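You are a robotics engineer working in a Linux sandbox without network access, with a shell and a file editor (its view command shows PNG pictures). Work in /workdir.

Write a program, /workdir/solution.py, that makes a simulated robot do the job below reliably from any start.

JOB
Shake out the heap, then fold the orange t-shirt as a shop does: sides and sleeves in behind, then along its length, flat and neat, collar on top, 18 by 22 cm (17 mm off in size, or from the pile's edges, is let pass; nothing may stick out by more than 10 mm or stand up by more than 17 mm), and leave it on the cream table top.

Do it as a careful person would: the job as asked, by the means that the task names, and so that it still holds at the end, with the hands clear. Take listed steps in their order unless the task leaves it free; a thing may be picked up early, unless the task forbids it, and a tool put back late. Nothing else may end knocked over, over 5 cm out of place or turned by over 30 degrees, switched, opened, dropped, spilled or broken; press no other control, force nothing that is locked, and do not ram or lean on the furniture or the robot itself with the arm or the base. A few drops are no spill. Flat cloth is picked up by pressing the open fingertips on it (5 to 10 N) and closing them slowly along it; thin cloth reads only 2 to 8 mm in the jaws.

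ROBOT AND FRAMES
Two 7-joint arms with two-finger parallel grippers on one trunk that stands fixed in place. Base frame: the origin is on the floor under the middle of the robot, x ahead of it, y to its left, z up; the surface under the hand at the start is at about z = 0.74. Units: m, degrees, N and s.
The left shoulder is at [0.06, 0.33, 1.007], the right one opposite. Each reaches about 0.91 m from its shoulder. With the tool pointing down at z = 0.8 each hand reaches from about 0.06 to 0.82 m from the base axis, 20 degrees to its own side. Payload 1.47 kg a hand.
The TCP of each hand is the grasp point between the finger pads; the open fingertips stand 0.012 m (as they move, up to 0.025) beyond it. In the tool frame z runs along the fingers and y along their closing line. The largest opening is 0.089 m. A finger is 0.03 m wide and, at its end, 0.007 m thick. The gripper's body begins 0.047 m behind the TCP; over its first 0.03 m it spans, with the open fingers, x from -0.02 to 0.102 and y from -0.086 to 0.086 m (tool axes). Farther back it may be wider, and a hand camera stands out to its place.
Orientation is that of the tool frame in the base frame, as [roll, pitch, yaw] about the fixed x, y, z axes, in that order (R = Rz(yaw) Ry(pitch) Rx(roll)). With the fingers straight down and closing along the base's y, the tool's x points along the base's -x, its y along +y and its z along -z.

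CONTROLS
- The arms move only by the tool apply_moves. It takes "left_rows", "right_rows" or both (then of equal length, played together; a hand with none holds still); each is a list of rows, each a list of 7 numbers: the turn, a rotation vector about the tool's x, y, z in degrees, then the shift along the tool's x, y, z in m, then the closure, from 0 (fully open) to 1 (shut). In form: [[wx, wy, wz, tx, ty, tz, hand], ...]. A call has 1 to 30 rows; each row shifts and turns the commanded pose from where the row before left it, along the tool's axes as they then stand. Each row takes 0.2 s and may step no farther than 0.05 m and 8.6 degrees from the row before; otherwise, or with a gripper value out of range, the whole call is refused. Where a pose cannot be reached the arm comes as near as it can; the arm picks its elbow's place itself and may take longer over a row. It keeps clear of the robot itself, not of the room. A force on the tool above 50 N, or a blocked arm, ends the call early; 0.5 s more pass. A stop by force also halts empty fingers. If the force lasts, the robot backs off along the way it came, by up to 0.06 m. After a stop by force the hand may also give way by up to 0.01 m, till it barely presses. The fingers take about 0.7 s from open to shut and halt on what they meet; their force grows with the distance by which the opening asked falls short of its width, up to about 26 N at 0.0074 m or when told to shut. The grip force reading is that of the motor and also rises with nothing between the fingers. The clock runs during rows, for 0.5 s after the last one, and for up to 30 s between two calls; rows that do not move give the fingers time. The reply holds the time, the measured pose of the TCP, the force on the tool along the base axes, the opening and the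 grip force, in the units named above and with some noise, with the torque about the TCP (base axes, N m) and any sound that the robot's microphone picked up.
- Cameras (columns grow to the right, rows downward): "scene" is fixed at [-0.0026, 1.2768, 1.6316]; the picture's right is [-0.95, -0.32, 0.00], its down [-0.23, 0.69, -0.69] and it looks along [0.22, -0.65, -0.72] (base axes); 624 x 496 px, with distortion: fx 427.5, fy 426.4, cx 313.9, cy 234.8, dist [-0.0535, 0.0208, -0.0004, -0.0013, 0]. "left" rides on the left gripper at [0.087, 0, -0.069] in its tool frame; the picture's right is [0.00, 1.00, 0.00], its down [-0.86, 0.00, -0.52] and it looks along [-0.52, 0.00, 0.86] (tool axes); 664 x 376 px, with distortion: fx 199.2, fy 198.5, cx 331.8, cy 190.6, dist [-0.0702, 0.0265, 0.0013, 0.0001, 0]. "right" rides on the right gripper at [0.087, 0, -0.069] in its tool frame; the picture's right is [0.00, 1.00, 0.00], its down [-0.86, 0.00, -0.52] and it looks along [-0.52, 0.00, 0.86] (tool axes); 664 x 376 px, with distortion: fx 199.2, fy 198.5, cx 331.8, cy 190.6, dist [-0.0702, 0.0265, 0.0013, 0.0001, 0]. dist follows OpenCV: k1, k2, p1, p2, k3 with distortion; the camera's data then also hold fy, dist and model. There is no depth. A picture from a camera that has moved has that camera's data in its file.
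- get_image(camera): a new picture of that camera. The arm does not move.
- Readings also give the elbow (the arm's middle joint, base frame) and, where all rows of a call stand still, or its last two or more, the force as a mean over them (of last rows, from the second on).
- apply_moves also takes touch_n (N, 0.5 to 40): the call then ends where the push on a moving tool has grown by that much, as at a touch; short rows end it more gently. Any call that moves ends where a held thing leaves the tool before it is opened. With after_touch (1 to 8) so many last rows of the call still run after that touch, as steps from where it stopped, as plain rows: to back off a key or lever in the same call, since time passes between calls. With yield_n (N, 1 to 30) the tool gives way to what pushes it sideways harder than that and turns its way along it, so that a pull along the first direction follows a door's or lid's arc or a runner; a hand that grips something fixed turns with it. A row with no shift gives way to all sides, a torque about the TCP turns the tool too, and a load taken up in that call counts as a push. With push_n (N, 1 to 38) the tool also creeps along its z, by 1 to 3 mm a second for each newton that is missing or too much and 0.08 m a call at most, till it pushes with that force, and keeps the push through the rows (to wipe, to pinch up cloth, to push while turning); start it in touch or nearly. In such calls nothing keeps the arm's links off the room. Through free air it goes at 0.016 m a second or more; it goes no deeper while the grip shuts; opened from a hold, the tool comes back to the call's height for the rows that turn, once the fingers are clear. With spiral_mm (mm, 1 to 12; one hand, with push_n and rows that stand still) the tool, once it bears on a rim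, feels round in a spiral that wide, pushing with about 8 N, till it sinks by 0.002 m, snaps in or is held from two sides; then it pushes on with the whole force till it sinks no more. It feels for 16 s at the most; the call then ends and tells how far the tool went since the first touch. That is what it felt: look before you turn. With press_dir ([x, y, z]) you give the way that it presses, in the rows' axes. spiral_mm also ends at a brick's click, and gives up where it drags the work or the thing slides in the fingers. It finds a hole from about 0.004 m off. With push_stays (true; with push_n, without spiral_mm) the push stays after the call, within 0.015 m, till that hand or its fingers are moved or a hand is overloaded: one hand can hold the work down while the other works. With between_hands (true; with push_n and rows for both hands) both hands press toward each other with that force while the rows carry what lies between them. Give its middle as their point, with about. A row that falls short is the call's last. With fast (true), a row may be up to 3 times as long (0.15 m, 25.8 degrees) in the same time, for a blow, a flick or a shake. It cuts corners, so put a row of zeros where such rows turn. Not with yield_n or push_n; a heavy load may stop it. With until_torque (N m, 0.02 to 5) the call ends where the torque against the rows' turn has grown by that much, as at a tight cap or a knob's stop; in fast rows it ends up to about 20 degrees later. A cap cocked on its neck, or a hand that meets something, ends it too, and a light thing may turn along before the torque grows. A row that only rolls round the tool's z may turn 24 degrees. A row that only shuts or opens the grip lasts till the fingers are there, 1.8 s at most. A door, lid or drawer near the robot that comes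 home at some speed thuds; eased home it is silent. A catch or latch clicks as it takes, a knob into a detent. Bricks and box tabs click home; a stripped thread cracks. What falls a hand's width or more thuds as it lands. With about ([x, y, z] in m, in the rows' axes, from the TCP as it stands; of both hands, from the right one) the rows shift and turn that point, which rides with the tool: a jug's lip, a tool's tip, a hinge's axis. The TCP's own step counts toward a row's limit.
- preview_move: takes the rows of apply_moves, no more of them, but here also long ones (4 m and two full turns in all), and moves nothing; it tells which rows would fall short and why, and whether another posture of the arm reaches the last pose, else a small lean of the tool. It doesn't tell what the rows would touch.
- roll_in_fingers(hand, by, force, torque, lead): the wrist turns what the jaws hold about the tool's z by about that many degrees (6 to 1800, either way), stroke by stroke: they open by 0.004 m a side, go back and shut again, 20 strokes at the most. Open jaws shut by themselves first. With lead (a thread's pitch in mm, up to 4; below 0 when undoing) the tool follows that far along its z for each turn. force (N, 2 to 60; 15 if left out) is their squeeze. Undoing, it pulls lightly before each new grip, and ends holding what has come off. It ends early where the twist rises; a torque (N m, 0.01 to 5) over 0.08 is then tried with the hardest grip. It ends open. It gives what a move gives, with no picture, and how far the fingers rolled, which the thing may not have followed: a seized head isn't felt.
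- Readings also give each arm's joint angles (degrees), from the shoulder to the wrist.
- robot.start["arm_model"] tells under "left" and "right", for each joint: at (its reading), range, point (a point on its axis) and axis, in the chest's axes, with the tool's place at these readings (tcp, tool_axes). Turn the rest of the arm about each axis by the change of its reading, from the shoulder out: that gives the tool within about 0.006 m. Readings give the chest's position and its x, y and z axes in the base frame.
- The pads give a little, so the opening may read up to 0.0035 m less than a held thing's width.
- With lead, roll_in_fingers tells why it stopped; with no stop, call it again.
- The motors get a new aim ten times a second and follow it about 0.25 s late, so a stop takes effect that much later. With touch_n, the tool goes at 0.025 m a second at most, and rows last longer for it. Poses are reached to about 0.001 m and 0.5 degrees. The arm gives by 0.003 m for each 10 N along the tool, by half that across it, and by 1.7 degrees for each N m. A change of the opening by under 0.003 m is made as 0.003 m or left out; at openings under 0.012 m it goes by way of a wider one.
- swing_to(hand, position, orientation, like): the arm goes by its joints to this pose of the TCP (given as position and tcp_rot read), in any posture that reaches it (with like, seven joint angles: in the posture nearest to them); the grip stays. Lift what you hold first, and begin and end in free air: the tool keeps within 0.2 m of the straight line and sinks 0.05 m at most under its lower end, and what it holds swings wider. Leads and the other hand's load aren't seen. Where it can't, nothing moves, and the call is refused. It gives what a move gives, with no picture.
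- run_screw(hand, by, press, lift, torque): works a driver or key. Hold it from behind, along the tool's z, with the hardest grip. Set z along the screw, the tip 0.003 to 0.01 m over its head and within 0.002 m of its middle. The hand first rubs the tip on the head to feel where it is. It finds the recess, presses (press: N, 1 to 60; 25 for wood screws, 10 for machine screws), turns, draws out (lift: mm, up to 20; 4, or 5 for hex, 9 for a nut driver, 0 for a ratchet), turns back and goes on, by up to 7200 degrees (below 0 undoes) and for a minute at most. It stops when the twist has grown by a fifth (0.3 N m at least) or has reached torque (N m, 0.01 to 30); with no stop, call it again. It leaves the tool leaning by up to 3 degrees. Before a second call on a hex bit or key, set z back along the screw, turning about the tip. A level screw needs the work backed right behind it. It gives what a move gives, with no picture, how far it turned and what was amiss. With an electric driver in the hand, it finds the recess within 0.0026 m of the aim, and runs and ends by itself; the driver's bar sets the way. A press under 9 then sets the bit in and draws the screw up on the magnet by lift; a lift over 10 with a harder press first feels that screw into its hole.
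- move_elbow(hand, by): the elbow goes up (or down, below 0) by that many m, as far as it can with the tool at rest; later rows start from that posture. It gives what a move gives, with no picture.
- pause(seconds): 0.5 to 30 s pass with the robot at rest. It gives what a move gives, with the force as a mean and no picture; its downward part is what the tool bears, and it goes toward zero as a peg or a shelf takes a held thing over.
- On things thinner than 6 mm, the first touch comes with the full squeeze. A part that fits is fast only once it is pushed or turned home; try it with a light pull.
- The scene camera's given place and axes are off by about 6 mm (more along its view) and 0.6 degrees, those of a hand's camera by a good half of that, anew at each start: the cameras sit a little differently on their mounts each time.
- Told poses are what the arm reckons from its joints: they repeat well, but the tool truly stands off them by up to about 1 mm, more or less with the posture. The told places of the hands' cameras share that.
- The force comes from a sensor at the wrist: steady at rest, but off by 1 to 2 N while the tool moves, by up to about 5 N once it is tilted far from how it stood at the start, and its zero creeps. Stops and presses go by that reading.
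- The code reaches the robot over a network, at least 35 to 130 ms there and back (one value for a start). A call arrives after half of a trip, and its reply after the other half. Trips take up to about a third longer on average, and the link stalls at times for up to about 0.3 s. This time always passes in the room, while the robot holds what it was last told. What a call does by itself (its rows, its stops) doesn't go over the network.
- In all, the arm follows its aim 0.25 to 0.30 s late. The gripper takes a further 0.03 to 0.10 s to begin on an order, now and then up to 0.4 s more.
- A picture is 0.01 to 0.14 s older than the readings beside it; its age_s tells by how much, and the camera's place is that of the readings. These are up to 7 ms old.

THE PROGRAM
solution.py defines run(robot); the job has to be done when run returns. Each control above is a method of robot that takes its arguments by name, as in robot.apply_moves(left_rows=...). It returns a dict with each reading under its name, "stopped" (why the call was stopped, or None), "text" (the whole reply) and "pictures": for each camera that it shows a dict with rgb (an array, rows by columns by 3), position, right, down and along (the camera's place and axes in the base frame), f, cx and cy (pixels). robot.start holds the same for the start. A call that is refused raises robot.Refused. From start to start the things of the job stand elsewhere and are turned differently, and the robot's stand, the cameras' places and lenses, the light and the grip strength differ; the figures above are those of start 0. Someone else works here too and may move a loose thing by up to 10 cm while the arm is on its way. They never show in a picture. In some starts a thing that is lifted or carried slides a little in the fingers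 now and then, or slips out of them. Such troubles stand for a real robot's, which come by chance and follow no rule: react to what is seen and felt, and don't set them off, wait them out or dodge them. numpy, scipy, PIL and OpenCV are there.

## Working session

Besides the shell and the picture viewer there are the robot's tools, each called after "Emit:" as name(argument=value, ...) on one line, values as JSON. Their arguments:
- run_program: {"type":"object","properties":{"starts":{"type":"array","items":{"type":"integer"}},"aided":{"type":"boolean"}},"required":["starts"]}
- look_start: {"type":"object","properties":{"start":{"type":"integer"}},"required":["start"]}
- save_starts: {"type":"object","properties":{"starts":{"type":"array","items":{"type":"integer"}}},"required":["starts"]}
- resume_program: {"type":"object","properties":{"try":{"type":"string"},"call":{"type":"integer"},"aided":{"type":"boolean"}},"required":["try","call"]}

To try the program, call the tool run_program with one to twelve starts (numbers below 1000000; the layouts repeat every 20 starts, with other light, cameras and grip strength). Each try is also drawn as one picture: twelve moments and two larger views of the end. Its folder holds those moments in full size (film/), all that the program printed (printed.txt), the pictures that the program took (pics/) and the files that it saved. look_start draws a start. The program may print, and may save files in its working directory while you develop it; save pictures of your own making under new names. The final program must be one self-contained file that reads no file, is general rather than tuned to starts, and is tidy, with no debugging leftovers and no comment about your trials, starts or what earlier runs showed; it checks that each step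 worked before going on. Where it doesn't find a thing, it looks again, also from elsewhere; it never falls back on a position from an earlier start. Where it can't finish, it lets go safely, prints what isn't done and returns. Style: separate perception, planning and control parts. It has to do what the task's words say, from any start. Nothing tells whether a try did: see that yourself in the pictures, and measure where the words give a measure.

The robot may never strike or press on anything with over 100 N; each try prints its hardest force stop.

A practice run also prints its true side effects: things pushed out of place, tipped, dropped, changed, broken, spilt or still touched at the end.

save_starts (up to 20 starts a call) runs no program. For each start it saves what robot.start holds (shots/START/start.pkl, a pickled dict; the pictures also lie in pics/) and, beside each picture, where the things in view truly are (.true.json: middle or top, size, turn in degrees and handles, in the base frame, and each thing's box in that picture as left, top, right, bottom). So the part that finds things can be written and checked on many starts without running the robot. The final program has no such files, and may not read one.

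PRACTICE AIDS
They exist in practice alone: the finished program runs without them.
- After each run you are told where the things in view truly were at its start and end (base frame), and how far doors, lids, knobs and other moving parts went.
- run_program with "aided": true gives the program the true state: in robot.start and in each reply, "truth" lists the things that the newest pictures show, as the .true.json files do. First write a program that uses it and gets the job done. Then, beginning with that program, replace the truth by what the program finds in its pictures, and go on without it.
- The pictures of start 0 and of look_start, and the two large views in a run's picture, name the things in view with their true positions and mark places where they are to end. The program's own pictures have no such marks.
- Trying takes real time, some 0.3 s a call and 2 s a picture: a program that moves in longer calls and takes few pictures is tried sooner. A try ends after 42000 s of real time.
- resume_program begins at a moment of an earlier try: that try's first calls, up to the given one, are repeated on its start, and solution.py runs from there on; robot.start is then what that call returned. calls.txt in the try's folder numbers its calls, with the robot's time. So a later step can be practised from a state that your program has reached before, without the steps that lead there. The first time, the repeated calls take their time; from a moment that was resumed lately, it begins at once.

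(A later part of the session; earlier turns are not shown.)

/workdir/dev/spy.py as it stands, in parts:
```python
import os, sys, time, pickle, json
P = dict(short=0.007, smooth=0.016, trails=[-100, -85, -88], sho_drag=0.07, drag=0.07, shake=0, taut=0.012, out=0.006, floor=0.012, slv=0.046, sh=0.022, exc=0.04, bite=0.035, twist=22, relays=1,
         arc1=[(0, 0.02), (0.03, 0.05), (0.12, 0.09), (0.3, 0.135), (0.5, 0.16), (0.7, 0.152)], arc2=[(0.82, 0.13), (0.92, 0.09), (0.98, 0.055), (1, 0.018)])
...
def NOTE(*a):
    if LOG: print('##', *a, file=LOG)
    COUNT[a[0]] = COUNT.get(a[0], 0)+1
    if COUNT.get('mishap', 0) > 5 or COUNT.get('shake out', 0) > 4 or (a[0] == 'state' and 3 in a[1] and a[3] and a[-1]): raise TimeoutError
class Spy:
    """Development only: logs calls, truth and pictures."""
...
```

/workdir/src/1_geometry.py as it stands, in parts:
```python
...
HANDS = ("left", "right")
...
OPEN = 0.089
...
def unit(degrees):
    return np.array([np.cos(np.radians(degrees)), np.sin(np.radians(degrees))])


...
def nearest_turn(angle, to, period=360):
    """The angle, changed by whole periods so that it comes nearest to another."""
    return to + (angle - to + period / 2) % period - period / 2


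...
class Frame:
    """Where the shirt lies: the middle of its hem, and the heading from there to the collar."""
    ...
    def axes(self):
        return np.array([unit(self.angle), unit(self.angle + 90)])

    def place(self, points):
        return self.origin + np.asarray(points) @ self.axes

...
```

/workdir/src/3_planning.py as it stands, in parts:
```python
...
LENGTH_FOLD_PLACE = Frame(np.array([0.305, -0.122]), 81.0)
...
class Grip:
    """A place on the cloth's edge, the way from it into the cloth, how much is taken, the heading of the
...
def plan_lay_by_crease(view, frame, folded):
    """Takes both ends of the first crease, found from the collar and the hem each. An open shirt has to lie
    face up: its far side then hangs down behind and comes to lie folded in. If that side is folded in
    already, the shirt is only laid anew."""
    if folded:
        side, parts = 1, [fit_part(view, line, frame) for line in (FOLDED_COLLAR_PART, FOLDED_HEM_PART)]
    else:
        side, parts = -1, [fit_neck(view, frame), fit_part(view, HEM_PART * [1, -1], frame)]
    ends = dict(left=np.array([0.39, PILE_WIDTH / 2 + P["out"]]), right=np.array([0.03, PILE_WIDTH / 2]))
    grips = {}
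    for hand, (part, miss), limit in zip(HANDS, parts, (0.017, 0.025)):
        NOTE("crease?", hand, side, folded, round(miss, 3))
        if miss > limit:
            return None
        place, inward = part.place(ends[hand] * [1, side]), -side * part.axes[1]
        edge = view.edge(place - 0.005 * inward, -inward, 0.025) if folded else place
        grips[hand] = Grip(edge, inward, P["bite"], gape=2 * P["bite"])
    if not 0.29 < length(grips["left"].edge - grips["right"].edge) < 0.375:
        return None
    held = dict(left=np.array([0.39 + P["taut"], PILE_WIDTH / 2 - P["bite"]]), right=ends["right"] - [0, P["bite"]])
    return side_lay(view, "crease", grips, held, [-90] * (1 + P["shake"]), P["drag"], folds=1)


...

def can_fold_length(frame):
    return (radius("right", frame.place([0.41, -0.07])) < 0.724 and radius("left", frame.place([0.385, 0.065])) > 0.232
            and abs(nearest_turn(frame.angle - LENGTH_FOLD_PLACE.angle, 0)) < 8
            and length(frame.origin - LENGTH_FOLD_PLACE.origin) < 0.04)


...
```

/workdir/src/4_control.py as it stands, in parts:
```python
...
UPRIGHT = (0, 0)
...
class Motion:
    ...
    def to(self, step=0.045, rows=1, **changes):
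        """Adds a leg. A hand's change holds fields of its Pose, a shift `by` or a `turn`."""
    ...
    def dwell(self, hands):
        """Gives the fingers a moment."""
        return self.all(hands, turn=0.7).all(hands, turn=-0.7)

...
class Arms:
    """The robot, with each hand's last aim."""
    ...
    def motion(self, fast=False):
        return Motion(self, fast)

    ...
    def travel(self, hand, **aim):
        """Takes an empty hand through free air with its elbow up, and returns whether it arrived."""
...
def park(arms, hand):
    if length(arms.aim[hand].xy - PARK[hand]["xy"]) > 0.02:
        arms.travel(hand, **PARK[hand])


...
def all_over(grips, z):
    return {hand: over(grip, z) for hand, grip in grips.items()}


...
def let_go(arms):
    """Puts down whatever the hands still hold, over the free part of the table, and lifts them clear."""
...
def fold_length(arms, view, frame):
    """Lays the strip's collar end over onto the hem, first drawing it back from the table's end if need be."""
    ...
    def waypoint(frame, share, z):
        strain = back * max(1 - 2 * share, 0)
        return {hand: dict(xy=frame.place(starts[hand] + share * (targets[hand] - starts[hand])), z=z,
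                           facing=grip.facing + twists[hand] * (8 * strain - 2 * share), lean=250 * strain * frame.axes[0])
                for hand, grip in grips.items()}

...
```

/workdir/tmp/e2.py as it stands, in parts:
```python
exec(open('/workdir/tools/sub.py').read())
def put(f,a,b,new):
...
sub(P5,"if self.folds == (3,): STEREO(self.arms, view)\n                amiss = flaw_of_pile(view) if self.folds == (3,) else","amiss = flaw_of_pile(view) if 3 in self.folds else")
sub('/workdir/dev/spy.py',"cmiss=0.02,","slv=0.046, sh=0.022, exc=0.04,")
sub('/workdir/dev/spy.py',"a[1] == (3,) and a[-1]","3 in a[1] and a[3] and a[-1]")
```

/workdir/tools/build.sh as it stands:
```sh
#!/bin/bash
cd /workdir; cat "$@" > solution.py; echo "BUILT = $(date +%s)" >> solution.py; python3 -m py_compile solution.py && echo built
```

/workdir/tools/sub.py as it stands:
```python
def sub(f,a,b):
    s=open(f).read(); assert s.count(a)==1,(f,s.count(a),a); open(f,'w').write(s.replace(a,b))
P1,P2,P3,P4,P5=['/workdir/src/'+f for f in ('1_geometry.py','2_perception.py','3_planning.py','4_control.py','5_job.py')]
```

```bash
cd /workdir; cat > tmp/e3.py <<'E'
exec(open('/workdir/tools/sub.py').read())
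def put(f,a,b,new):
    s=open(f).read(); i=s.index(a); j=s.index(b,i); open(f,'w').write(s[:i]+new+s[j:])
put(P3,'''    grips = {}
    for hand, across, twist, camera''',"def can_fold_length",'''    along, slope = frame.axes[0], frame.angle + 22
    near, far = (view.edge(frame.place([0.425, across]), along, 0.02) for across in (0.07, -0.072))
    return dict(left=Grip(near + 0.015 * unit(slope + 90), -unit(slope), 0.04, nearest_turn(slope + 90, -90)),
                right=Grip(far, -along, 0.04, nearest_turn(frame.angle - 90, 0)))


''')
sub(P4,'''                           facing=grip.facing + twists[hand] * (8 * strain - 2 * share), lean=250 * strain * frame.axes[0])
                for hand, grip in grips.items()}''','''                           facing=grips[hand].facing + twists[hand] * (8 * strain - 2 * share),
                           lean=np.array([250 * strain, apart * share]) @ frame.axes)
                for hand, apart in zip(HANDS, (-4, 4))}''')
sub('/workdir/dev/spy.py'," twist=22,","")
E
python3 tmp/e3.py; cat > dev/exp11.py <<'E'

class FV:
    confirmed = True
    def edge(s, near, *a): return np.asarray(near)
    corner = edge
def tub_clearance(*a): return 1
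def follow_hem(a, b, c, expected): return expected
Arms.holds = lambda s, hand: True
def pinch(arms, grips, view):
    for hand, aim in all_over(grips, 0.122).items(): arms.travel(hand, **aim)
    arms.motion().to(**all_over(grips, 0.008)).run()
    arms.motion().to(rows=4, **{hand: dict(xy=grip.point, z=0.006, width=0) for hand, grip in grips.items()}).dwell(grips).run()
def run(robot):
    spy = Spy(robot, 900); arms = Arms(spy)
    global room_wanted
    for back, frame in ((0.0, LENGTH_FOLD_PLACE), (0.11, Frame(np.array([0.31, -0.115]), 79.0))):
        room_wanted = lambda *a: back
        park(arms, 'right'); arms.travel('left', xy=(0.339, 0.068), z=0.32, facing=90, lean=UPRIGHT, width=OPEN)
        try: fold_length(arms, FV(), frame)
        except Mishap as m: NOTE('mishap', m); let_go(arms)
    park(arms, 'right'); arms.travel('left', xy=(0.322, 0.011), z=0.21, facing=-90, lean=UPRIGHT, width=OPEN)
E
tools/build.sh src/[1-5]_*.py dev/spy.py dev/exp11.py
```

```text
built
```

Emit:
run_program(starts=[0], aided=true)

```text
start 0: the program ran to its end; ended at 65 s after 32 calls; force stops 0; side effects: none; picture: runs/033_start0/film.png
truly, at the start (base frame, m): cream table top top [0.597, 0.428, 0.74], turned 90.0 degrees; orange t-shirt middle [0.59, 0.447, 0.772], its own corners (two of the hem, then the upper outer ends) [[0.511, 0.443, 0.741], [0.583, 0.451, 0.741], [0.639, 0.349, 0.741], [0.535, 0.524, 0.741]], the middle of its top edge [0.674, 0.425, 0.745], 20% lying open; shallow tiffin tin middle [0.487, -0.272, 0.763], turned 90.0 degrees; shallow tiffin tin middle [0.632, -0.272, 0.763], turned 90.0 degrees
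truly, at the end (base frame, m): cream table top top [0.597, 0.428, 0.74], turned 90.0 degrees; orange t-shirt middle [0.59, 0.447, 0.772], its own corners (two of the hem, then the upper outer ends) [[0.511, 0.443, 0.741], [0.583, 0.451, 0.741], [0.639, 0.349, 0.741], [0.535, 0.524, 0.741]], the middle of its top edge [0.674, 0.425, 0.745], 20% lying open; shallow tiffin tin middle [0.487, -0.272, 0.763], turned 90.0 degrees; shallow tiffin tin middle [0.487, -0.412, 0.763], turned 90.0 degrees
```

```bash
cd /workdir; grep -v " pic " runs/033_start0/log.txt | cut -c1-400; python3 - <<'E'
import sys; sys.path.insert(0,'/workdir/tools')
import cv2,glob,numpy as np
ims=[]
for k in (1,3,4,5,10,15):
    f=sorted(glob.glob(f'/workdir/runs/032_start{k}/film/*'))
    print(k,[x.split('/')[-1] for x in f][-3:])
E
```

```text
1 apply 8r 6/2.3 t2.3 r[0.299,-0.251,1.064] F0.0 w88.9 q[4,-46,9,138,7,88,-20] e[-0.12,-0.33,1.25] 
2 apply 5r 7/2.4 t4.7 l[0.339,0.069,1.084] F0.1 w88.9 q[-8,-26,40,116,16,84,118] e[-0.03,0.28,1.29] 
3 swing 0r 8/2.6 t7.3 l[0.339,0.068,1.085] F0.3 w88.9 q[40,-19,2,116,1,82,133] e[0.02,0.36,1.3] 
4 apply 1r 3/0.8 t8.1 l[0.339,0.067,1.084] F0.3 w88.9 q[40,-18,2,116,1,82,132] e[0.03,0.36,1.3] 
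## back 0.0
5 apply 13r 9/3.3 t11.4 l[0.292,0.292,0.885] F0.3 w49.8 q[68,-74,-54,163,-52,84,-113] e[-0.0,0.6,1.12] 
6 apply 1r 2/0.8 t12.2 l[0.291,0.29,0.945] F0.5 w49.8 q[71,-74,-44,156,-42,92,-113] e[0.01,0.6,1.12] 
7 swing 0r 5/1.6 t13.8 l[0.291,0.291,0.945] F0.1 w49.8 q[32,-53,-19,159,-16,72,-142] e[-0.1,0.45,1.22] 
8 apply 1r 3/1.0 t14.8 l[0.291,0.29,0.884] F0.1 w49.8 q[31,-48,-22,167,-19,60,-142] e[-0.09,0.44,1.24] 
9 apply 5r 5/2.1 t16.9 r[0.439,0.269,0.882] F-0.8 w50.5 q[42,56,32,53,-28,73,77] e[0.24,-0.13,1.13] 
10 apply 3r 5/2.0 t18.9 l[0.291,0.291,0.771] F0.3 w49.8 q[31,-22,-30,175,-26,26,-141] e[0.02,0.39,1.3] r[0.442,0.272,0.773] F0.0 w50.5 q[44,65,28,54,-29,63,78] e[0.25,-0.12,1.09] 
11 apply 6r 7/2.7 t21.6 l[0.298,0.266,0.77] F0.3 w0.0 q[37,-18,-28,173,-21,24,-137] e[0.04,0.38,1.3] r[0.436,0.246,0.769] F-0.5 w0.0 q[38,59,31,68,-32,58,81] e[0.26,-0.14,1.12] 
12 apply 10r 7/2.6 t24.2 l[0.258,0.042,0.917] F0.2 w0.0 q[64,-22,-7,147,-6,52,-137] e[0.04,0.39,1.3] r[0.401,0.018,0.917] F0.1 w0.0 q[4,10,43,116,-5,58,58] e[0.15,-0.29,1.29] 
15 apply 6r 5/2.3 t26.5 l[0.244,-0.053,0.782] F0.5 w0.0 q[68,10,-3,140,-6,28,-141] e[0.1,0.23,1.29] r[0.387,-0.078,0.782] F0.0 w0.0 q[-1,13,36,138,-9,34,52] e[0.17,-0.3,1.28] 
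16 apply 21r 11/4.9 t31.4 l[0.243,-0.064,0.86] F-0.2 w83.6 q[65,1,1,136,-5,41,-118] e[0.08,0.28,1.3] r[0.384,-0.09,0.86] F-0.2 w83.6 q[-8,-2,43,137,5,47,41] e[0.09,-0.3,1.3] 
17 apply 3r 4/1.4 t32.8 r[0.3,-0.249,1.064] F-0.1 w86.6 q[0,-46,12,138,8,88,-22] e[-0.12,-0.32,1.25] 
18 apply 14r 7/3.4 t36.2 l[0.339,0.068,1.084] F0.1 w86.6 q[33,-19,8,117,3,82,131] e[0.02,0.35,1.3] 
## back 0.11
19 apply 13r 7/3.4 t39.6 l[0.31,0.298,0.884] F0.5 w49.8 q[65,-65,-54,161,-49,77,-120] e[-0.01,0.58,1.16] 
20 apply 1r 3/0.9 t40.5 l[0.31,0.298,0.944] F0.8 w49.8 q[66,-67,-45,154,-40,86,-121] e[-0.01,0.58,1.16] 
21 swing 0r 4/1.5 t42.0 l[0.311,0.298,0.945] F0.3 w49.8 q[32,-48,-22,157,-17,70,-146] e[-0.09,0.45,1.24] 
22 apply 1r 2/0.9 t42.9 l[0.309,0.298,0.884] F-0.3 w49.8 q[32,-43,-25,164,-20,58,-145] e[-0.07,0.44,1.25] 
23 apply 5r 4/2.0 t44.9 r[0.457,0.272,0.885] F0.0 w50.2 q[40,56,33,53,-29,70,78] e[0.24,-0.13,1.13] 
24 apply 3r 4/1.5 t46.4 l[0.311,0.298,0.77] F0.4 w49.8 q[34,-17,-34,172,-24,24,-146] e[0.04,0.38,1.3] r[0.46,0.271,0.771] F0.2 w50.2 q[43,66,29,53,-30,62,79] e[0.25,-0.12,1.08] 
25 apply 6r 4/1.9 t48.3 l[0.316,0.273,0.771] F0.3 w0.0 q[39,-15,-32,170,-20,24,-143] e[0.05,0.37,1.3] r[0.452,0.248,0.77] F0.1 w0.0 q[37,61,32,65,-33,58,82] e[0.26,-0.14,1.11] 
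26 apply 16r 12/4.7 t53.0 l[0.292,0.159,0.915] F0.2 w0.0 q[55,-38,-17,158,-14,57,-151] e[-0.01,0.45,1.27] r[0.432,0.13,0.917] F0.1 w0.0 q[17,34,43,88,-22,68,75] e[0.24,-0.24,1.23] 
29 apply 6r 7/3.2 t56.2 l[0.272,0.064,0.782] F0.3 w0.0 q[67,-3,-15,158,-9,22,-153] e[0.09,0.3,1.3] r[0.414,0.034,0.782] F-0.1 w0.0 q[6,32,40,116,-24,44,72] e[0.24,-0.27,1.24] 
30 apply 21r 13/5.7 t61.9 l[0.27,0.052,0.86] F0.4 w83.6 q[63,-16,-9,153,-8,40,-131] e[0.05,0.36,1.3] r[0.411,0.022,0.86] F0.1 w84.0 q[0,20,47,117,-14,52,65] e[0.2,-0.29,1.27] 
31 apply 3r 4/1.4 t63.3 r[0.299,-0.249,1.064] F0.3 w87.0 q[-2,-47,13,138,10,88,-23] e[-0.12,-0.31,1.24] 
32 apply 5r 4/1.6 t64.9 l[0.321,0.011,0.974] F-0.3 w86.6 q[49,-11,2,128,0,64,-40] e[0.06,0.33,1.3] 
1 ['09_152s.png', '10_172s.png', '11_194s.png']
3 ['09_147s.png', '10_175s.png', '11_190s.png']
4 ['09_155s.png', '10_173s.png', '11_202s.png']
5 ['09_137s.png', '10_166s.png', '11_182s.png']
10 ['09_152s.png', '10_170s.png', '11_195s.png']
15 ['09_141s.png', '10_169s.png', '11_184s.png']
```

```bash
cd /workdir; ls; wc -l src/*; cat dev/main.py; cat dev/spy.py
```

```text
__pycache__
dev
pics
runs
shots
solution.py
src
start0
tmp
tools
  135 src/1_geometry.py
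  222 src/2_perception.py
  324 src/3_planning.py
  395 src/4_control.py
  127 src/5_job.py
 1203 total


job_run = run
def run(robot):
    k = start_number()
    P.update(VARIANTS.get(k, {}))
    spy = Spy(robot, LIMIT); spy.say('variant', P)
    try: job_run(spy)
    except TimeoutError: spy.say('timeout')
    else: spy.get_image(camera='scene')
LIMIT = 100*60
VARIANTS = {k: dict(bite=0.028) for k in (1, 8, 11, 15)}


import os, sys, time, pickle, json
P = dict(short=0.007, smooth=0.016, trails=[-100, -85, -88], sho_drag=0.07, drag=0.07, shake=0, taut=0.012, out=0.006, floor=0.012, slv=0.046, sh=0.022, exc=0.04, bite=0.035, relays=1,
         arc1=[(0, 0.02), (0.03, 0.05), (0.12, 0.09), (0.3, 0.135), (0.5, 0.16), (0.7, 0.152)], arc2=[(0.82, 0.13), (0.92, 0.09), (0.98, 0.055), (1, 0.018)])
def MISSES(view, frame, folds):
    lines = dict(hem=HEM_LINE*[1, 0.8], collar=COLLAR_LINE)
    for side, is_open in ((1, folds < 1), (-1, folds < 2)):
        for k, l in (dict(seam=SEAM_LINE, slv=SLEEVE_LINE, sh=SHOULDER_LINE) if is_open else dict(fold=np.array([(0.02, 0.09), (0.39, 0.09)]))).items():
            lines[k+'+-'[side < 0]] = l*[1, side]
    return ' '.join(f'{k}{1000*view.miss(frame, l):.0f}' for k, l in lines.items())+f' exc{1000*view.excess(frame, SHAPES[folds]):.0f}'
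def STEREO(arms, view):
    for shift in (-0.05, 0.05):
        arms.travel('left', xy=view.centre + [shift - 0.0, 0.03], z=0.17, facing=90 if arms.aim['left'].facing > 0 else -90, lean=(0, 0), width=OPEN); arms.picture('left')
LOG = None; COUNT = {}
def NOTE(*a):
    if LOG: print('##', *a, file=LOG)
    COUNT[a[0]] = COUNT.get(a[0], 0)+1
    if COUNT.get('mishap', 0) > 5 or COUNT.get('shake out', 0) > 4 or (a[0] == 'state' and 3 in a[1] and a[3] and a[-1]): raise TimeoutError
class Spy:
    """Development only: logs calls, truth and pictures."""
    def __init__(s, robot, limit=1e9, scene=False):
        global LOG
        s.robot, s.start, s.Refused, s.t0, s.limit, s.scene = robot, robot.start, robot.Refused, time.time(), limit, scene
        LOG = s.log = open('log.txt', 'w', buffering=1); s.clock = robot.start['clock']; s.n = 0; s.truth = None; s.last = robot.start
        s.keep(robot.start)
    def keep(s, r):
        for t in r.get('truth') or []:
            if 'shirt' in t['name']: s.truth = t
    def say(s, *a): print(*a, file=s.log)
    def __getattr__(s, name):
        def call(**kw):
            if time.time()-s.t0 > s.limit: raise TimeoutError
            t = time.time(); r = getattr(s.robot, name)(**kw); s.n += 1; s.keep(r)
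            if name == 'get_image':
                p = dict(r['pictures'][kw['camera']])
                if kw['camera'] in HANDS: p['opening'] = s.last[kw['camera']+'_width']
                pickle.dump((p, s.truth if r.get('truth') else None), open(f"p{s.n:03d}_{kw['camera']}.pkl", 'wb'))
                s.say(f"{s.n} pic {kw['camera']}", *([s.truth['own_corners'], s.truth['neck'], s.truth['top_z'], s.truth['lies_open']] if r.get('truth') and s.truth else []))
            elif 'clock' in r:
                hs = [h for h in HANDS if h+'_rows' in kw or kw.get('hand') == h]
                s.say(f"{s.n} {name[:5]} {len(kw.get(hs[0]+'_rows', [])) if hs else ''}r {time.time()-t:.0f}/{r['clock']-s.clock:.1f} t{r['clock']}",
                      *[f"{h[0]}{np.round(r[h+'_position'],3).tolist()} F{r[h+'_force'][2]} w{r[h+'_width']*1000:.1f} q{np.round(r[h+'_joint angles']).astype(int).tolist()} e{np.round(r[h+'_elbow'],2).tolist()}".replace(', ', ',') for h in hs], (r['stopped'] or '')[:90],
                      *[l[:300] for l in r['text'].split('\n') if not l.startswith(('left_', 'right_', 'left joints', 'right joints', 'clock', 'chest', 'truth', 'pictures', 'stopped'))])
                s.clock = r['clock']; s.last = r
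                if s.scene and any(r[h+'_width'] < 0.015 and r[h+'_position'][2] > 0.9 for h in hs): s.get_image(camera='scene')
            return r
        return call
def start_number():
    return int(os.getcwd().split('start')[-1].split('_')[0])
def run_number():
    return int(os.getcwd().split('/')[-1][:3])
```

```bash
cd /workdir; cat src/1_geometry.py src/2_*.py
```

```text
"""Shakes out a heaped t-shirt, lays it flat on its face and folds it as a shop does.

The parts, in order: geometry, perception, planning, control, and the job that joins them.
Lengths are in metres, angles in degrees, heights above the table top.
"""
from contextlib import suppress
from dataclasses import dataclass, replace

import cv2
import numpy as np
from scipy import ndimage, optimize
from scipy.spatial.transform import Rotation

# ---------------------------------------------------------------------------------------------
# Geometry
# ---------------------------------------------------------------------------------------------

HANDS = ("left", "right")
BASE = {"left": np.array([0.06, 0.33, 1.007]), "right": np.array([0.06, -0.33, 1.007])}
TABLE_Z = 0.74
OPEN = 0.089
FINGERTIP = 0.0243

# Points on the flat shirt's outline, as (along from the hem, across from the middle line).
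HEM, ARMPIT, CUFF, SLEEVE, SHOULDER, NECK, NAPE = HALF = np.array(
    [(0.0, 0.160), (0.262, 0.160), (0.246, 0.205), (0.328, 0.249), (0.394, 0.136), (0.433, 0.053), (0.421, 0.028)])
PRINT = np.array([0.283, 0.0])
PILE_LENGTH, PILE_WIDTH = 0.22, 0.18
FOLDED_HALF = np.array([(0.0, PILE_WIDTH / 2), (0.415, PILE_WIDTH / 2), NECK, NAPE])

# The outline after no, one, two and three folds.
SHAPES = [np.vstack([far * [1, -1], near[::-1]]) for far, near in
          ((HALF, HALF), (HALF, FOLDED_HALF), (FOLDED_HALF, FOLDED_HALF))]
SHAPES.append(np.array([(0, -1), (1, -1), (1, 1), (0, 1)]) * [PILE_LENGTH, PILE_WIDTH / 2])
PATTERN = SHAPES[0]


class Mishap(Exception):
    """A step did not go as planned."""


def unit(degrees):
    return np.array([np.cos(np.radians(degrees)), np.sin(np.radians(degrees))])


def heading(v):
    return float(np.degrees(np.arctan2(v[1], v[0])))


def length(v):
    return float(np.linalg.norm(v))


def direction(v):
    return np.asarray(v, float) / max(length(v), 1e-9)


def nearest_turn(angle, to, period=360):
    """The angle, changed by whole periods so that it comes nearest to another."""
    return to + (angle - to + period / 2) % period - period / 2


def resampled(points, spacing, closed=True):
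    points = np.vstack([points, points[:1]]) if closed else np.asarray(points)
    run = np.r_[0, np.cumsum(np.linalg.norm(np.diff(points, axis=0), axis=1))]
    marks = np.linspace(0, run[-1], max(int(run[-1] / spacing), 8), endpoint=not closed)
    return np.column_stack([np.interp(marks, run, points[:, k]) for k in (0, 1)])


@dataclass(frozen=True)
class Frame:
    """Where the shirt lies: the middle of its hem, and the heading from there to the collar."""
    origin: np.ndarray
    angle: float

    @property
    def axes(self):
        return np.array([unit(self.angle), unit(self.angle + 90)])

    def place(self, points):
        return self.origin + np.asarray(points) @ self.axes

    def local(self, points):
        return (np.asarray(points) - self.origin) @ self.axes.T


@dataclass(frozen=True)
class Pose:
    """A hand's aim: the place and height of its shut fingertips, the heading of its camera's side, the way
    in which the fingers point off the vertical (a level vector as long as the angle), and its opening."""
    xy: np.ndarray
    z: float
    facing: float
    lean: np.ndarray
    width: float

    @property
    def rotation(self):
        tilt = Rotation.from_rotvec([self.lean[1], -self.lean[0], 0], degrees=True)
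        return tilt * Rotation.from_euler("xz", [180, self.facing], degrees=True)

    @property
    def position(self):
        return np.array([*self.xy, TABLE_Z + self.z]) - self.rotation.apply([0, 0, FINGERTIP])

    def toward(self, other, t):
        return Pose(*(np.add(np.multiply(a, 1 - t), np.multiply(b, t))
                      for a, b in zip(vars(self).values(), vars(other).values())))


def fingertip_rise(width):
    """How much higher the fingertips stand at this opening than when shut."""
    return FINGERTIP + 0.030 - np.sqrt(0.055 ** 2 - (width / 2 - 0.009) ** 2)


def bearing(hand, xy):
    return heading(np.asarray(xy) - BASE[hand][:2])


def radius(hand, xy):
    return length(np.asarray(xy) - BASE[hand][:2])


def in_reach(hand, pose):
    along = pose.rotation.apply([0, 0, 1])
    wrist = pose.position - 0.247 * along - BASE[hand]
    return np.hypot(wrist @ along, length(np.cross(wrist, along)) - 0.076) < 0.628


def leaned_to_reach(hand, pose):
    outward = unit(bearing(hand, pose.xy))
    leaned = (replace(pose, lean=pose.lean + extra * outward) for extra in np.arange(0, 90, 1.5))
    return next((trial for trial in leaned if in_reach(hand, trial)), pose)


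# ---------------------------------------------------------------------------------------------
# Perception
# ---------------------------------------------------------------------------------------------

CELL = 0.002
CORNER = np.array([0.14, -0.3])
CELLS = (420, 720)
GRID = CORNER + CELL * np.moveaxis(np.indices(CELLS), 0, -1)


def sample(field, xy):
    return ndimage.map_coordinates(field, np.moveaxis((np.asarray(xy) - CORNER) / CELL, -1, 0),
                                   order=1, mode="nearest")


def project(picture, xy, height):
    """Pixel columns and rows of points at a height over the table; -1 for those far outside the view."""
    axes = np.array([picture[k] for k in ("right", "down", "along")], np.float32)
    points = np.dstack([xy, np.full(xy.shape[:2], TABLE_Z + height)]) - picture["position"]
    x, y, depth = np.moveaxis(points.astype(np.float32) @ axes.T, -1, 0)
    x, y = (np.clip(c / np.maximum(depth, 1e-3), -3, 3) for c in (x, y))
    k1, k2, p1, p2, k3 = picture.get("dist", np.zeros(5))
    r2 = x * x + y * y
    radial = 1 + r2 * (k1 + r2 * (k2 + r2 * k3))
    u = picture["cx"] + picture["f"] * (x * radial + 2 * p1 * x * y + p2 * (r2 + 2 * x * x))
    v = picture["cy"] + picture.get("fy", picture["f"]) * (y * radial + p1 * (r2 + 2 * y * y) + 2 * p2 * x * y)
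    ahead = (depth > 0.02) & (r2 < 6)
    return np.where(ahead, u, -1).astype(np.float32), np.where(ahead, v, -1).astype(np.float32)


def from_above(picture, height):
    """The picture laid onto the grid, and which cells its camera sees past the fingers."""
    rgb = np.asarray(picture["rgb"], np.float32)
    u, v = project(picture, GRID, height)
    seen = (u > 1) & (v > 1) & (u < rgb.shape[1] - 2) & (v < rgb.shape[0] - 2)
    if "opening" in picture:
        side, low = np.abs(u - picture["cx"]) / picture["f"], (v - picture["cy"]) / picture["f"]
        between, beside = 4.2 * picture["opening"] - 0.09, 5.3 * picture["opening"] + 0.25
        seen &= (low < 0.08) | ((side < between) & (low < 0.55)) | ((side > beside) & (low < 0.36))
    return cv2.remap(rgb, u, v, cv2.INTER_LINEAR), seen


def largest(mask):
    labels, count = ndimage.label(mask)
    return labels == 1 + np.argmax(np.bincount(labels.ravel())[1:]) if count else mask


def signed_distance(mask):
    """Distance from the mask's outline, below zero inside."""
    if not mask.any():
        return np.ones(CELLS)
    return CELL * np.where(mask, 0.5 - ndimage.distance_transform_edt(mask),
                           ndimage.distance_transform_edt(~mask) - 0.5)


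class View:
    """What some pictures show of the table, as maps on the grid."""

    def __init__(self, pictures, height=0.003):
        shares, votes = np.zeros((3, *CELLS)), np.zeros(CELLS)
        for picture in pictures:
            rgb, seen = from_above(picture, height)
            red, green, blue = np.moveaxis(rgb, -1, 0)
            light = np.percentile(red[seen], 75) if seen.any() else 1.0
            orange = (red - green > 0.17 * (red + green + 10)) & (red > 0.3 * light)
            weight = np.minimum(ndimage.distance_transform_edt(seen), 10)
            for share, kind in zip(shares, (orange, red < 0.45 * light, blue > 1.25 * red + 10)):
                share += weight * ndimage.gaussian_filter(1.0 * kind, 1.5)
            votes += weight
        self.orange, dark, blue = (ndimage.binary_opening(share > votes / 2) for share in shares)
        self.pictures, self.seen, self.confirmed = pictures, votes > 0, False
        self.cloth = ndimage.binary_fill_holes(largest(self.orange))
        self.area = self.cloth.sum() * CELL ** 2
        self.distance = signed_distance(self.cloth)
        self.to_tub = signed_distance(blue)
        self.to_border = signed_distance((dark | blue) & (self.distance > 0.006))

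    @property
    def found(self):
        return self.area > 0.008

    @property
    def whole(self):
        return self.found and self.seen[ndimage.binary_dilation(self.cloth, iterations=2)].all()

    @property
    def centre(self):
        return GRID[self.cloth].mean(0)

    @property
    def outline(self):
        contours = cv2.findContours(self.cloth.astype(np.uint8), cv2.RETR_EXTERNAL, cv2.CHAIN_APPROX_NONE)[0]
        return CORNER + CELL * max(contours, key=len)[:, 0, ::-1]

    @property
    def shows_print(self):
        """Whether the pale print on the shirt's front is in sight."""
        return (self.cloth & ~self.orange).sum() * CELL ** 2 > 0.0003

    def tips(self, reach=0.05):
        """Points where the outline sticks out, the most slender first, each with the way into the cloth."""
        rim, cells = self.outline, GRID[self.cloth][::3]
        near = np.linalg.norm(rim[:, None] - cells, axis=2) < reach
        cover = ndimage.gaussian_filter1d(near.sum(1) * 3 * CELL ** 2 / (np.pi * reach ** 2), 2, mode="wrap")
        peaks = np.flatnonzero((cover == ndimage.minimum_filter1d(cover, 25, mode="wrap")) & (cover < 0.47))
        return [(rim[k], direction(cells[near[k]].mean(0) - rim[k])) for k in peaks[np.argsort(cover[peaks])]]

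    def corner(self, near, outward, reach=0.04):
        """The point of the cloth around a place that lies farthest in a direction."""
        rim = self.outline
        gaps = np.linalg.norm(rim - near, axis=1)
        rim = rim[gaps <= max(reach, gaps.min())]
        return rim[np.argmax(rim @ outward)]

    def edge(self, near, outward, reach=0.04):
        """Where a line through a place leaves the cloth."""
        line = near + np.outer(np.arange(-reach, reach, 0.0005), outward)
        inside = np.flatnonzero(sample(self.distance, line) < 0)
        return line[inside[-1]] if len(inside) else np.asarray(near)

    def miss(self, frame, points):
        """How far a line through these points of the shirt keeps from the cloth's outline, at the worst."""
        return float(np.abs(sample(self.distance, frame.place(resampled(points, 0.005, closed=False)))).max())

    def excess(self, frame, shape):
        """How far the cloth's outline keeps from a shape's, at the worst."""
        model = frame.place(resampled(shape, 0.003))
        return float(np.linalg.norm(self.outline[::2, None] - model, axis=2).min(1).max())

    def agrees_with(self, other, around, reach=0.04):
        """Whether both views show the cloth alike around a place."""
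        disc = (np.linalg.norm(GRID - around, axis=2) < reach) & self.seen & other.seen
        return (self.orange != other.orange)[disc].sum() * CELL ** 2 < 0.2 * np.pi * reach ** 2


def refit(view, points, frame):
    """The frame near a given one that puts these points of the shirt on the cloth's outline."""
    fit = optimize.least_squares(lambda p: sample(view.distance, Frame(p[:2], np.degrees(p[2])).place(points)),
                                 [*frame.origin, np.radians(frame.angle)], loss="arctan", f_scale=0.008, max_nfev=30).x
    return Frame(fit[:2], float(np.degrees(fit[2])))


def fit_shape(view, shape, near_angle=None):
    """The frame in which the most of a shape's outline runs along the cloth's, and the share that does."""
    points = resampled(shape, 0.01)
    model, rim = points @ [1, 1j], resampled(view.outline, 0.01) @ [1, 1j]

    def chord(z, span):
        return np.exp(1j * np.angle(np.roll(z, -span) - np.roll(z, span)))

    def misses(turn, shift, offset=0):
        z = np.multiply.outer(turn, model + offset) + np.asarray(shift)[..., None]
        return sample(view.distance, np.stack([z.real, z.imag], -1))

    def share(turn, shift, slack):
        miss = misses(turn, shift)
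        cloth_inside = np.clip((miss - misses(turn, shift, 0.008j * chord(model, 1))) / 0.008, 0, 1)
        return (cloth_inside * np.exp(-(miss / slack) ** 2) - 0.5 * np.clip(-miss / 0.03 - 0.3, 0, 1)).mean(-1)

    turns = chord(rim, 4)[:, None] / chord(model, 4)[::3]
    turns, shifts = turns.ravel(), (rim[:, None] - turns * model[::3]).ravel()
    shares = share(turns, shifts, 0.012)
    if near_angle is not None:
        shares[np.cos(np.angle(turns) - np.radians(near_angle)) < 0.8] = -1
    frames = [refit(view, points, Frame(np.array([shifts[k].real, shifts[k].imag]), np.angle(turns[k], deg=True)))
              for k in np.argsort(-shares)[:20]]
    shares = [share(unit(f.angle) @ [1, 1j], f.origin @ [1, 1j], 0.008) for f in frames]
    return frames[int(np.argmax(shares))], float(max(shares))


def fit_part(view, line, frame):
    """The frame near a given one that fits one part of the outline best, and by how much that part misses."""
    points = resampled(line, 0.008, closed=False)
    middle = points.mean(0)

    def moved(along, across, turn):
        turned = Frame(frame.place(middle + [along, across]), frame.angle + turn)
        return Frame(turned.place(-middle), turned.angle)

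    def mean_miss(trial):
        return np.abs(sample(view.distance, trial.place(points))).mean()

    trials = sorted((moved(*step) for step in np.mgrid[-0.06:0.061:0.015, -0.03:0.031:0.015, -12:13:6].reshape(3, -1).T),
                    key=mean_miss)
    best = min((refit(view, points, trial) for trial in (frame, *trials[:4])), key=mean_miss)
    return best, view.miss(best, line)


def fit_neck(view, frame):
    """The frame that fits the collar's far point, between the neckline and the shoulder, and by how much
    it misses. The neckline may lie gathered."""
    point, rim, fits = NECK * [1, -1], view.outline, []
    gaps = np.linalg.norm(rim - frame.place(point), axis=1)
    rim = rim[gaps <= max(0.09, gaps.min())]
    for gathered in (0, 0.015, 0.03):
        line = np.array([NECK - [0, gathered], NAPE - [0, gathered], NAPE * [1, -1], point,
                         (0.3 * NECK + 0.7 * SHOULDER) * [1, -1]])
        for angle in frame.angle + np.arange(-21, 22, 3):
            around = Frame(np.zeros(2), angle)
            misses = sample(view.distance, rim[:, None] + around.place(resampled(line, 0.005, closed=False) - point))
            best = np.argmin((misses ** 2).mean(1))
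            fits.append(((misses[best] ** 2).mean(), Frame(rim[best] - around.place(point), angle), np.abs(misses[best]).max()))
    return min(fits, key=lambda fit: fit[0])[1:]


def measure_pile(view):
    """The folded shirt's width and length, how far anything sticks out beyond its four edges,
    and, by the place of the print, how far the collar lies short of its edge."""
    rim = view.outline
    centre, _, angle = cv2.minAreaRect(rim.astype(np.float32))
    frame = Frame(np.array(centre), angle)
    reaches = []
    for outward in (*frame.axes, *-frame.axes):
        places = frame.origin + np.outer(np.linspace(-0.07, 0.07, 15), [-outward[1], outward[0]])
        edge = [(view.edge(place, outward, 0.25) - place) @ outward for place in places]
        reaches.append((((rim - frame.origin) @ outward).max(), np.percentile(edge, 70)))
    farthest, usual = np.transpose(reaches)
    middle = frame.local(GRID[view.cloth & ~view.orange].mean(0))
    short = (farthest - np.r_[middle, -middle]).max() - (NECK[0] - PRINT[0])
    return *sorted(farthest[:2] + farthest[2:]), (farthest - usual).max(), short
```

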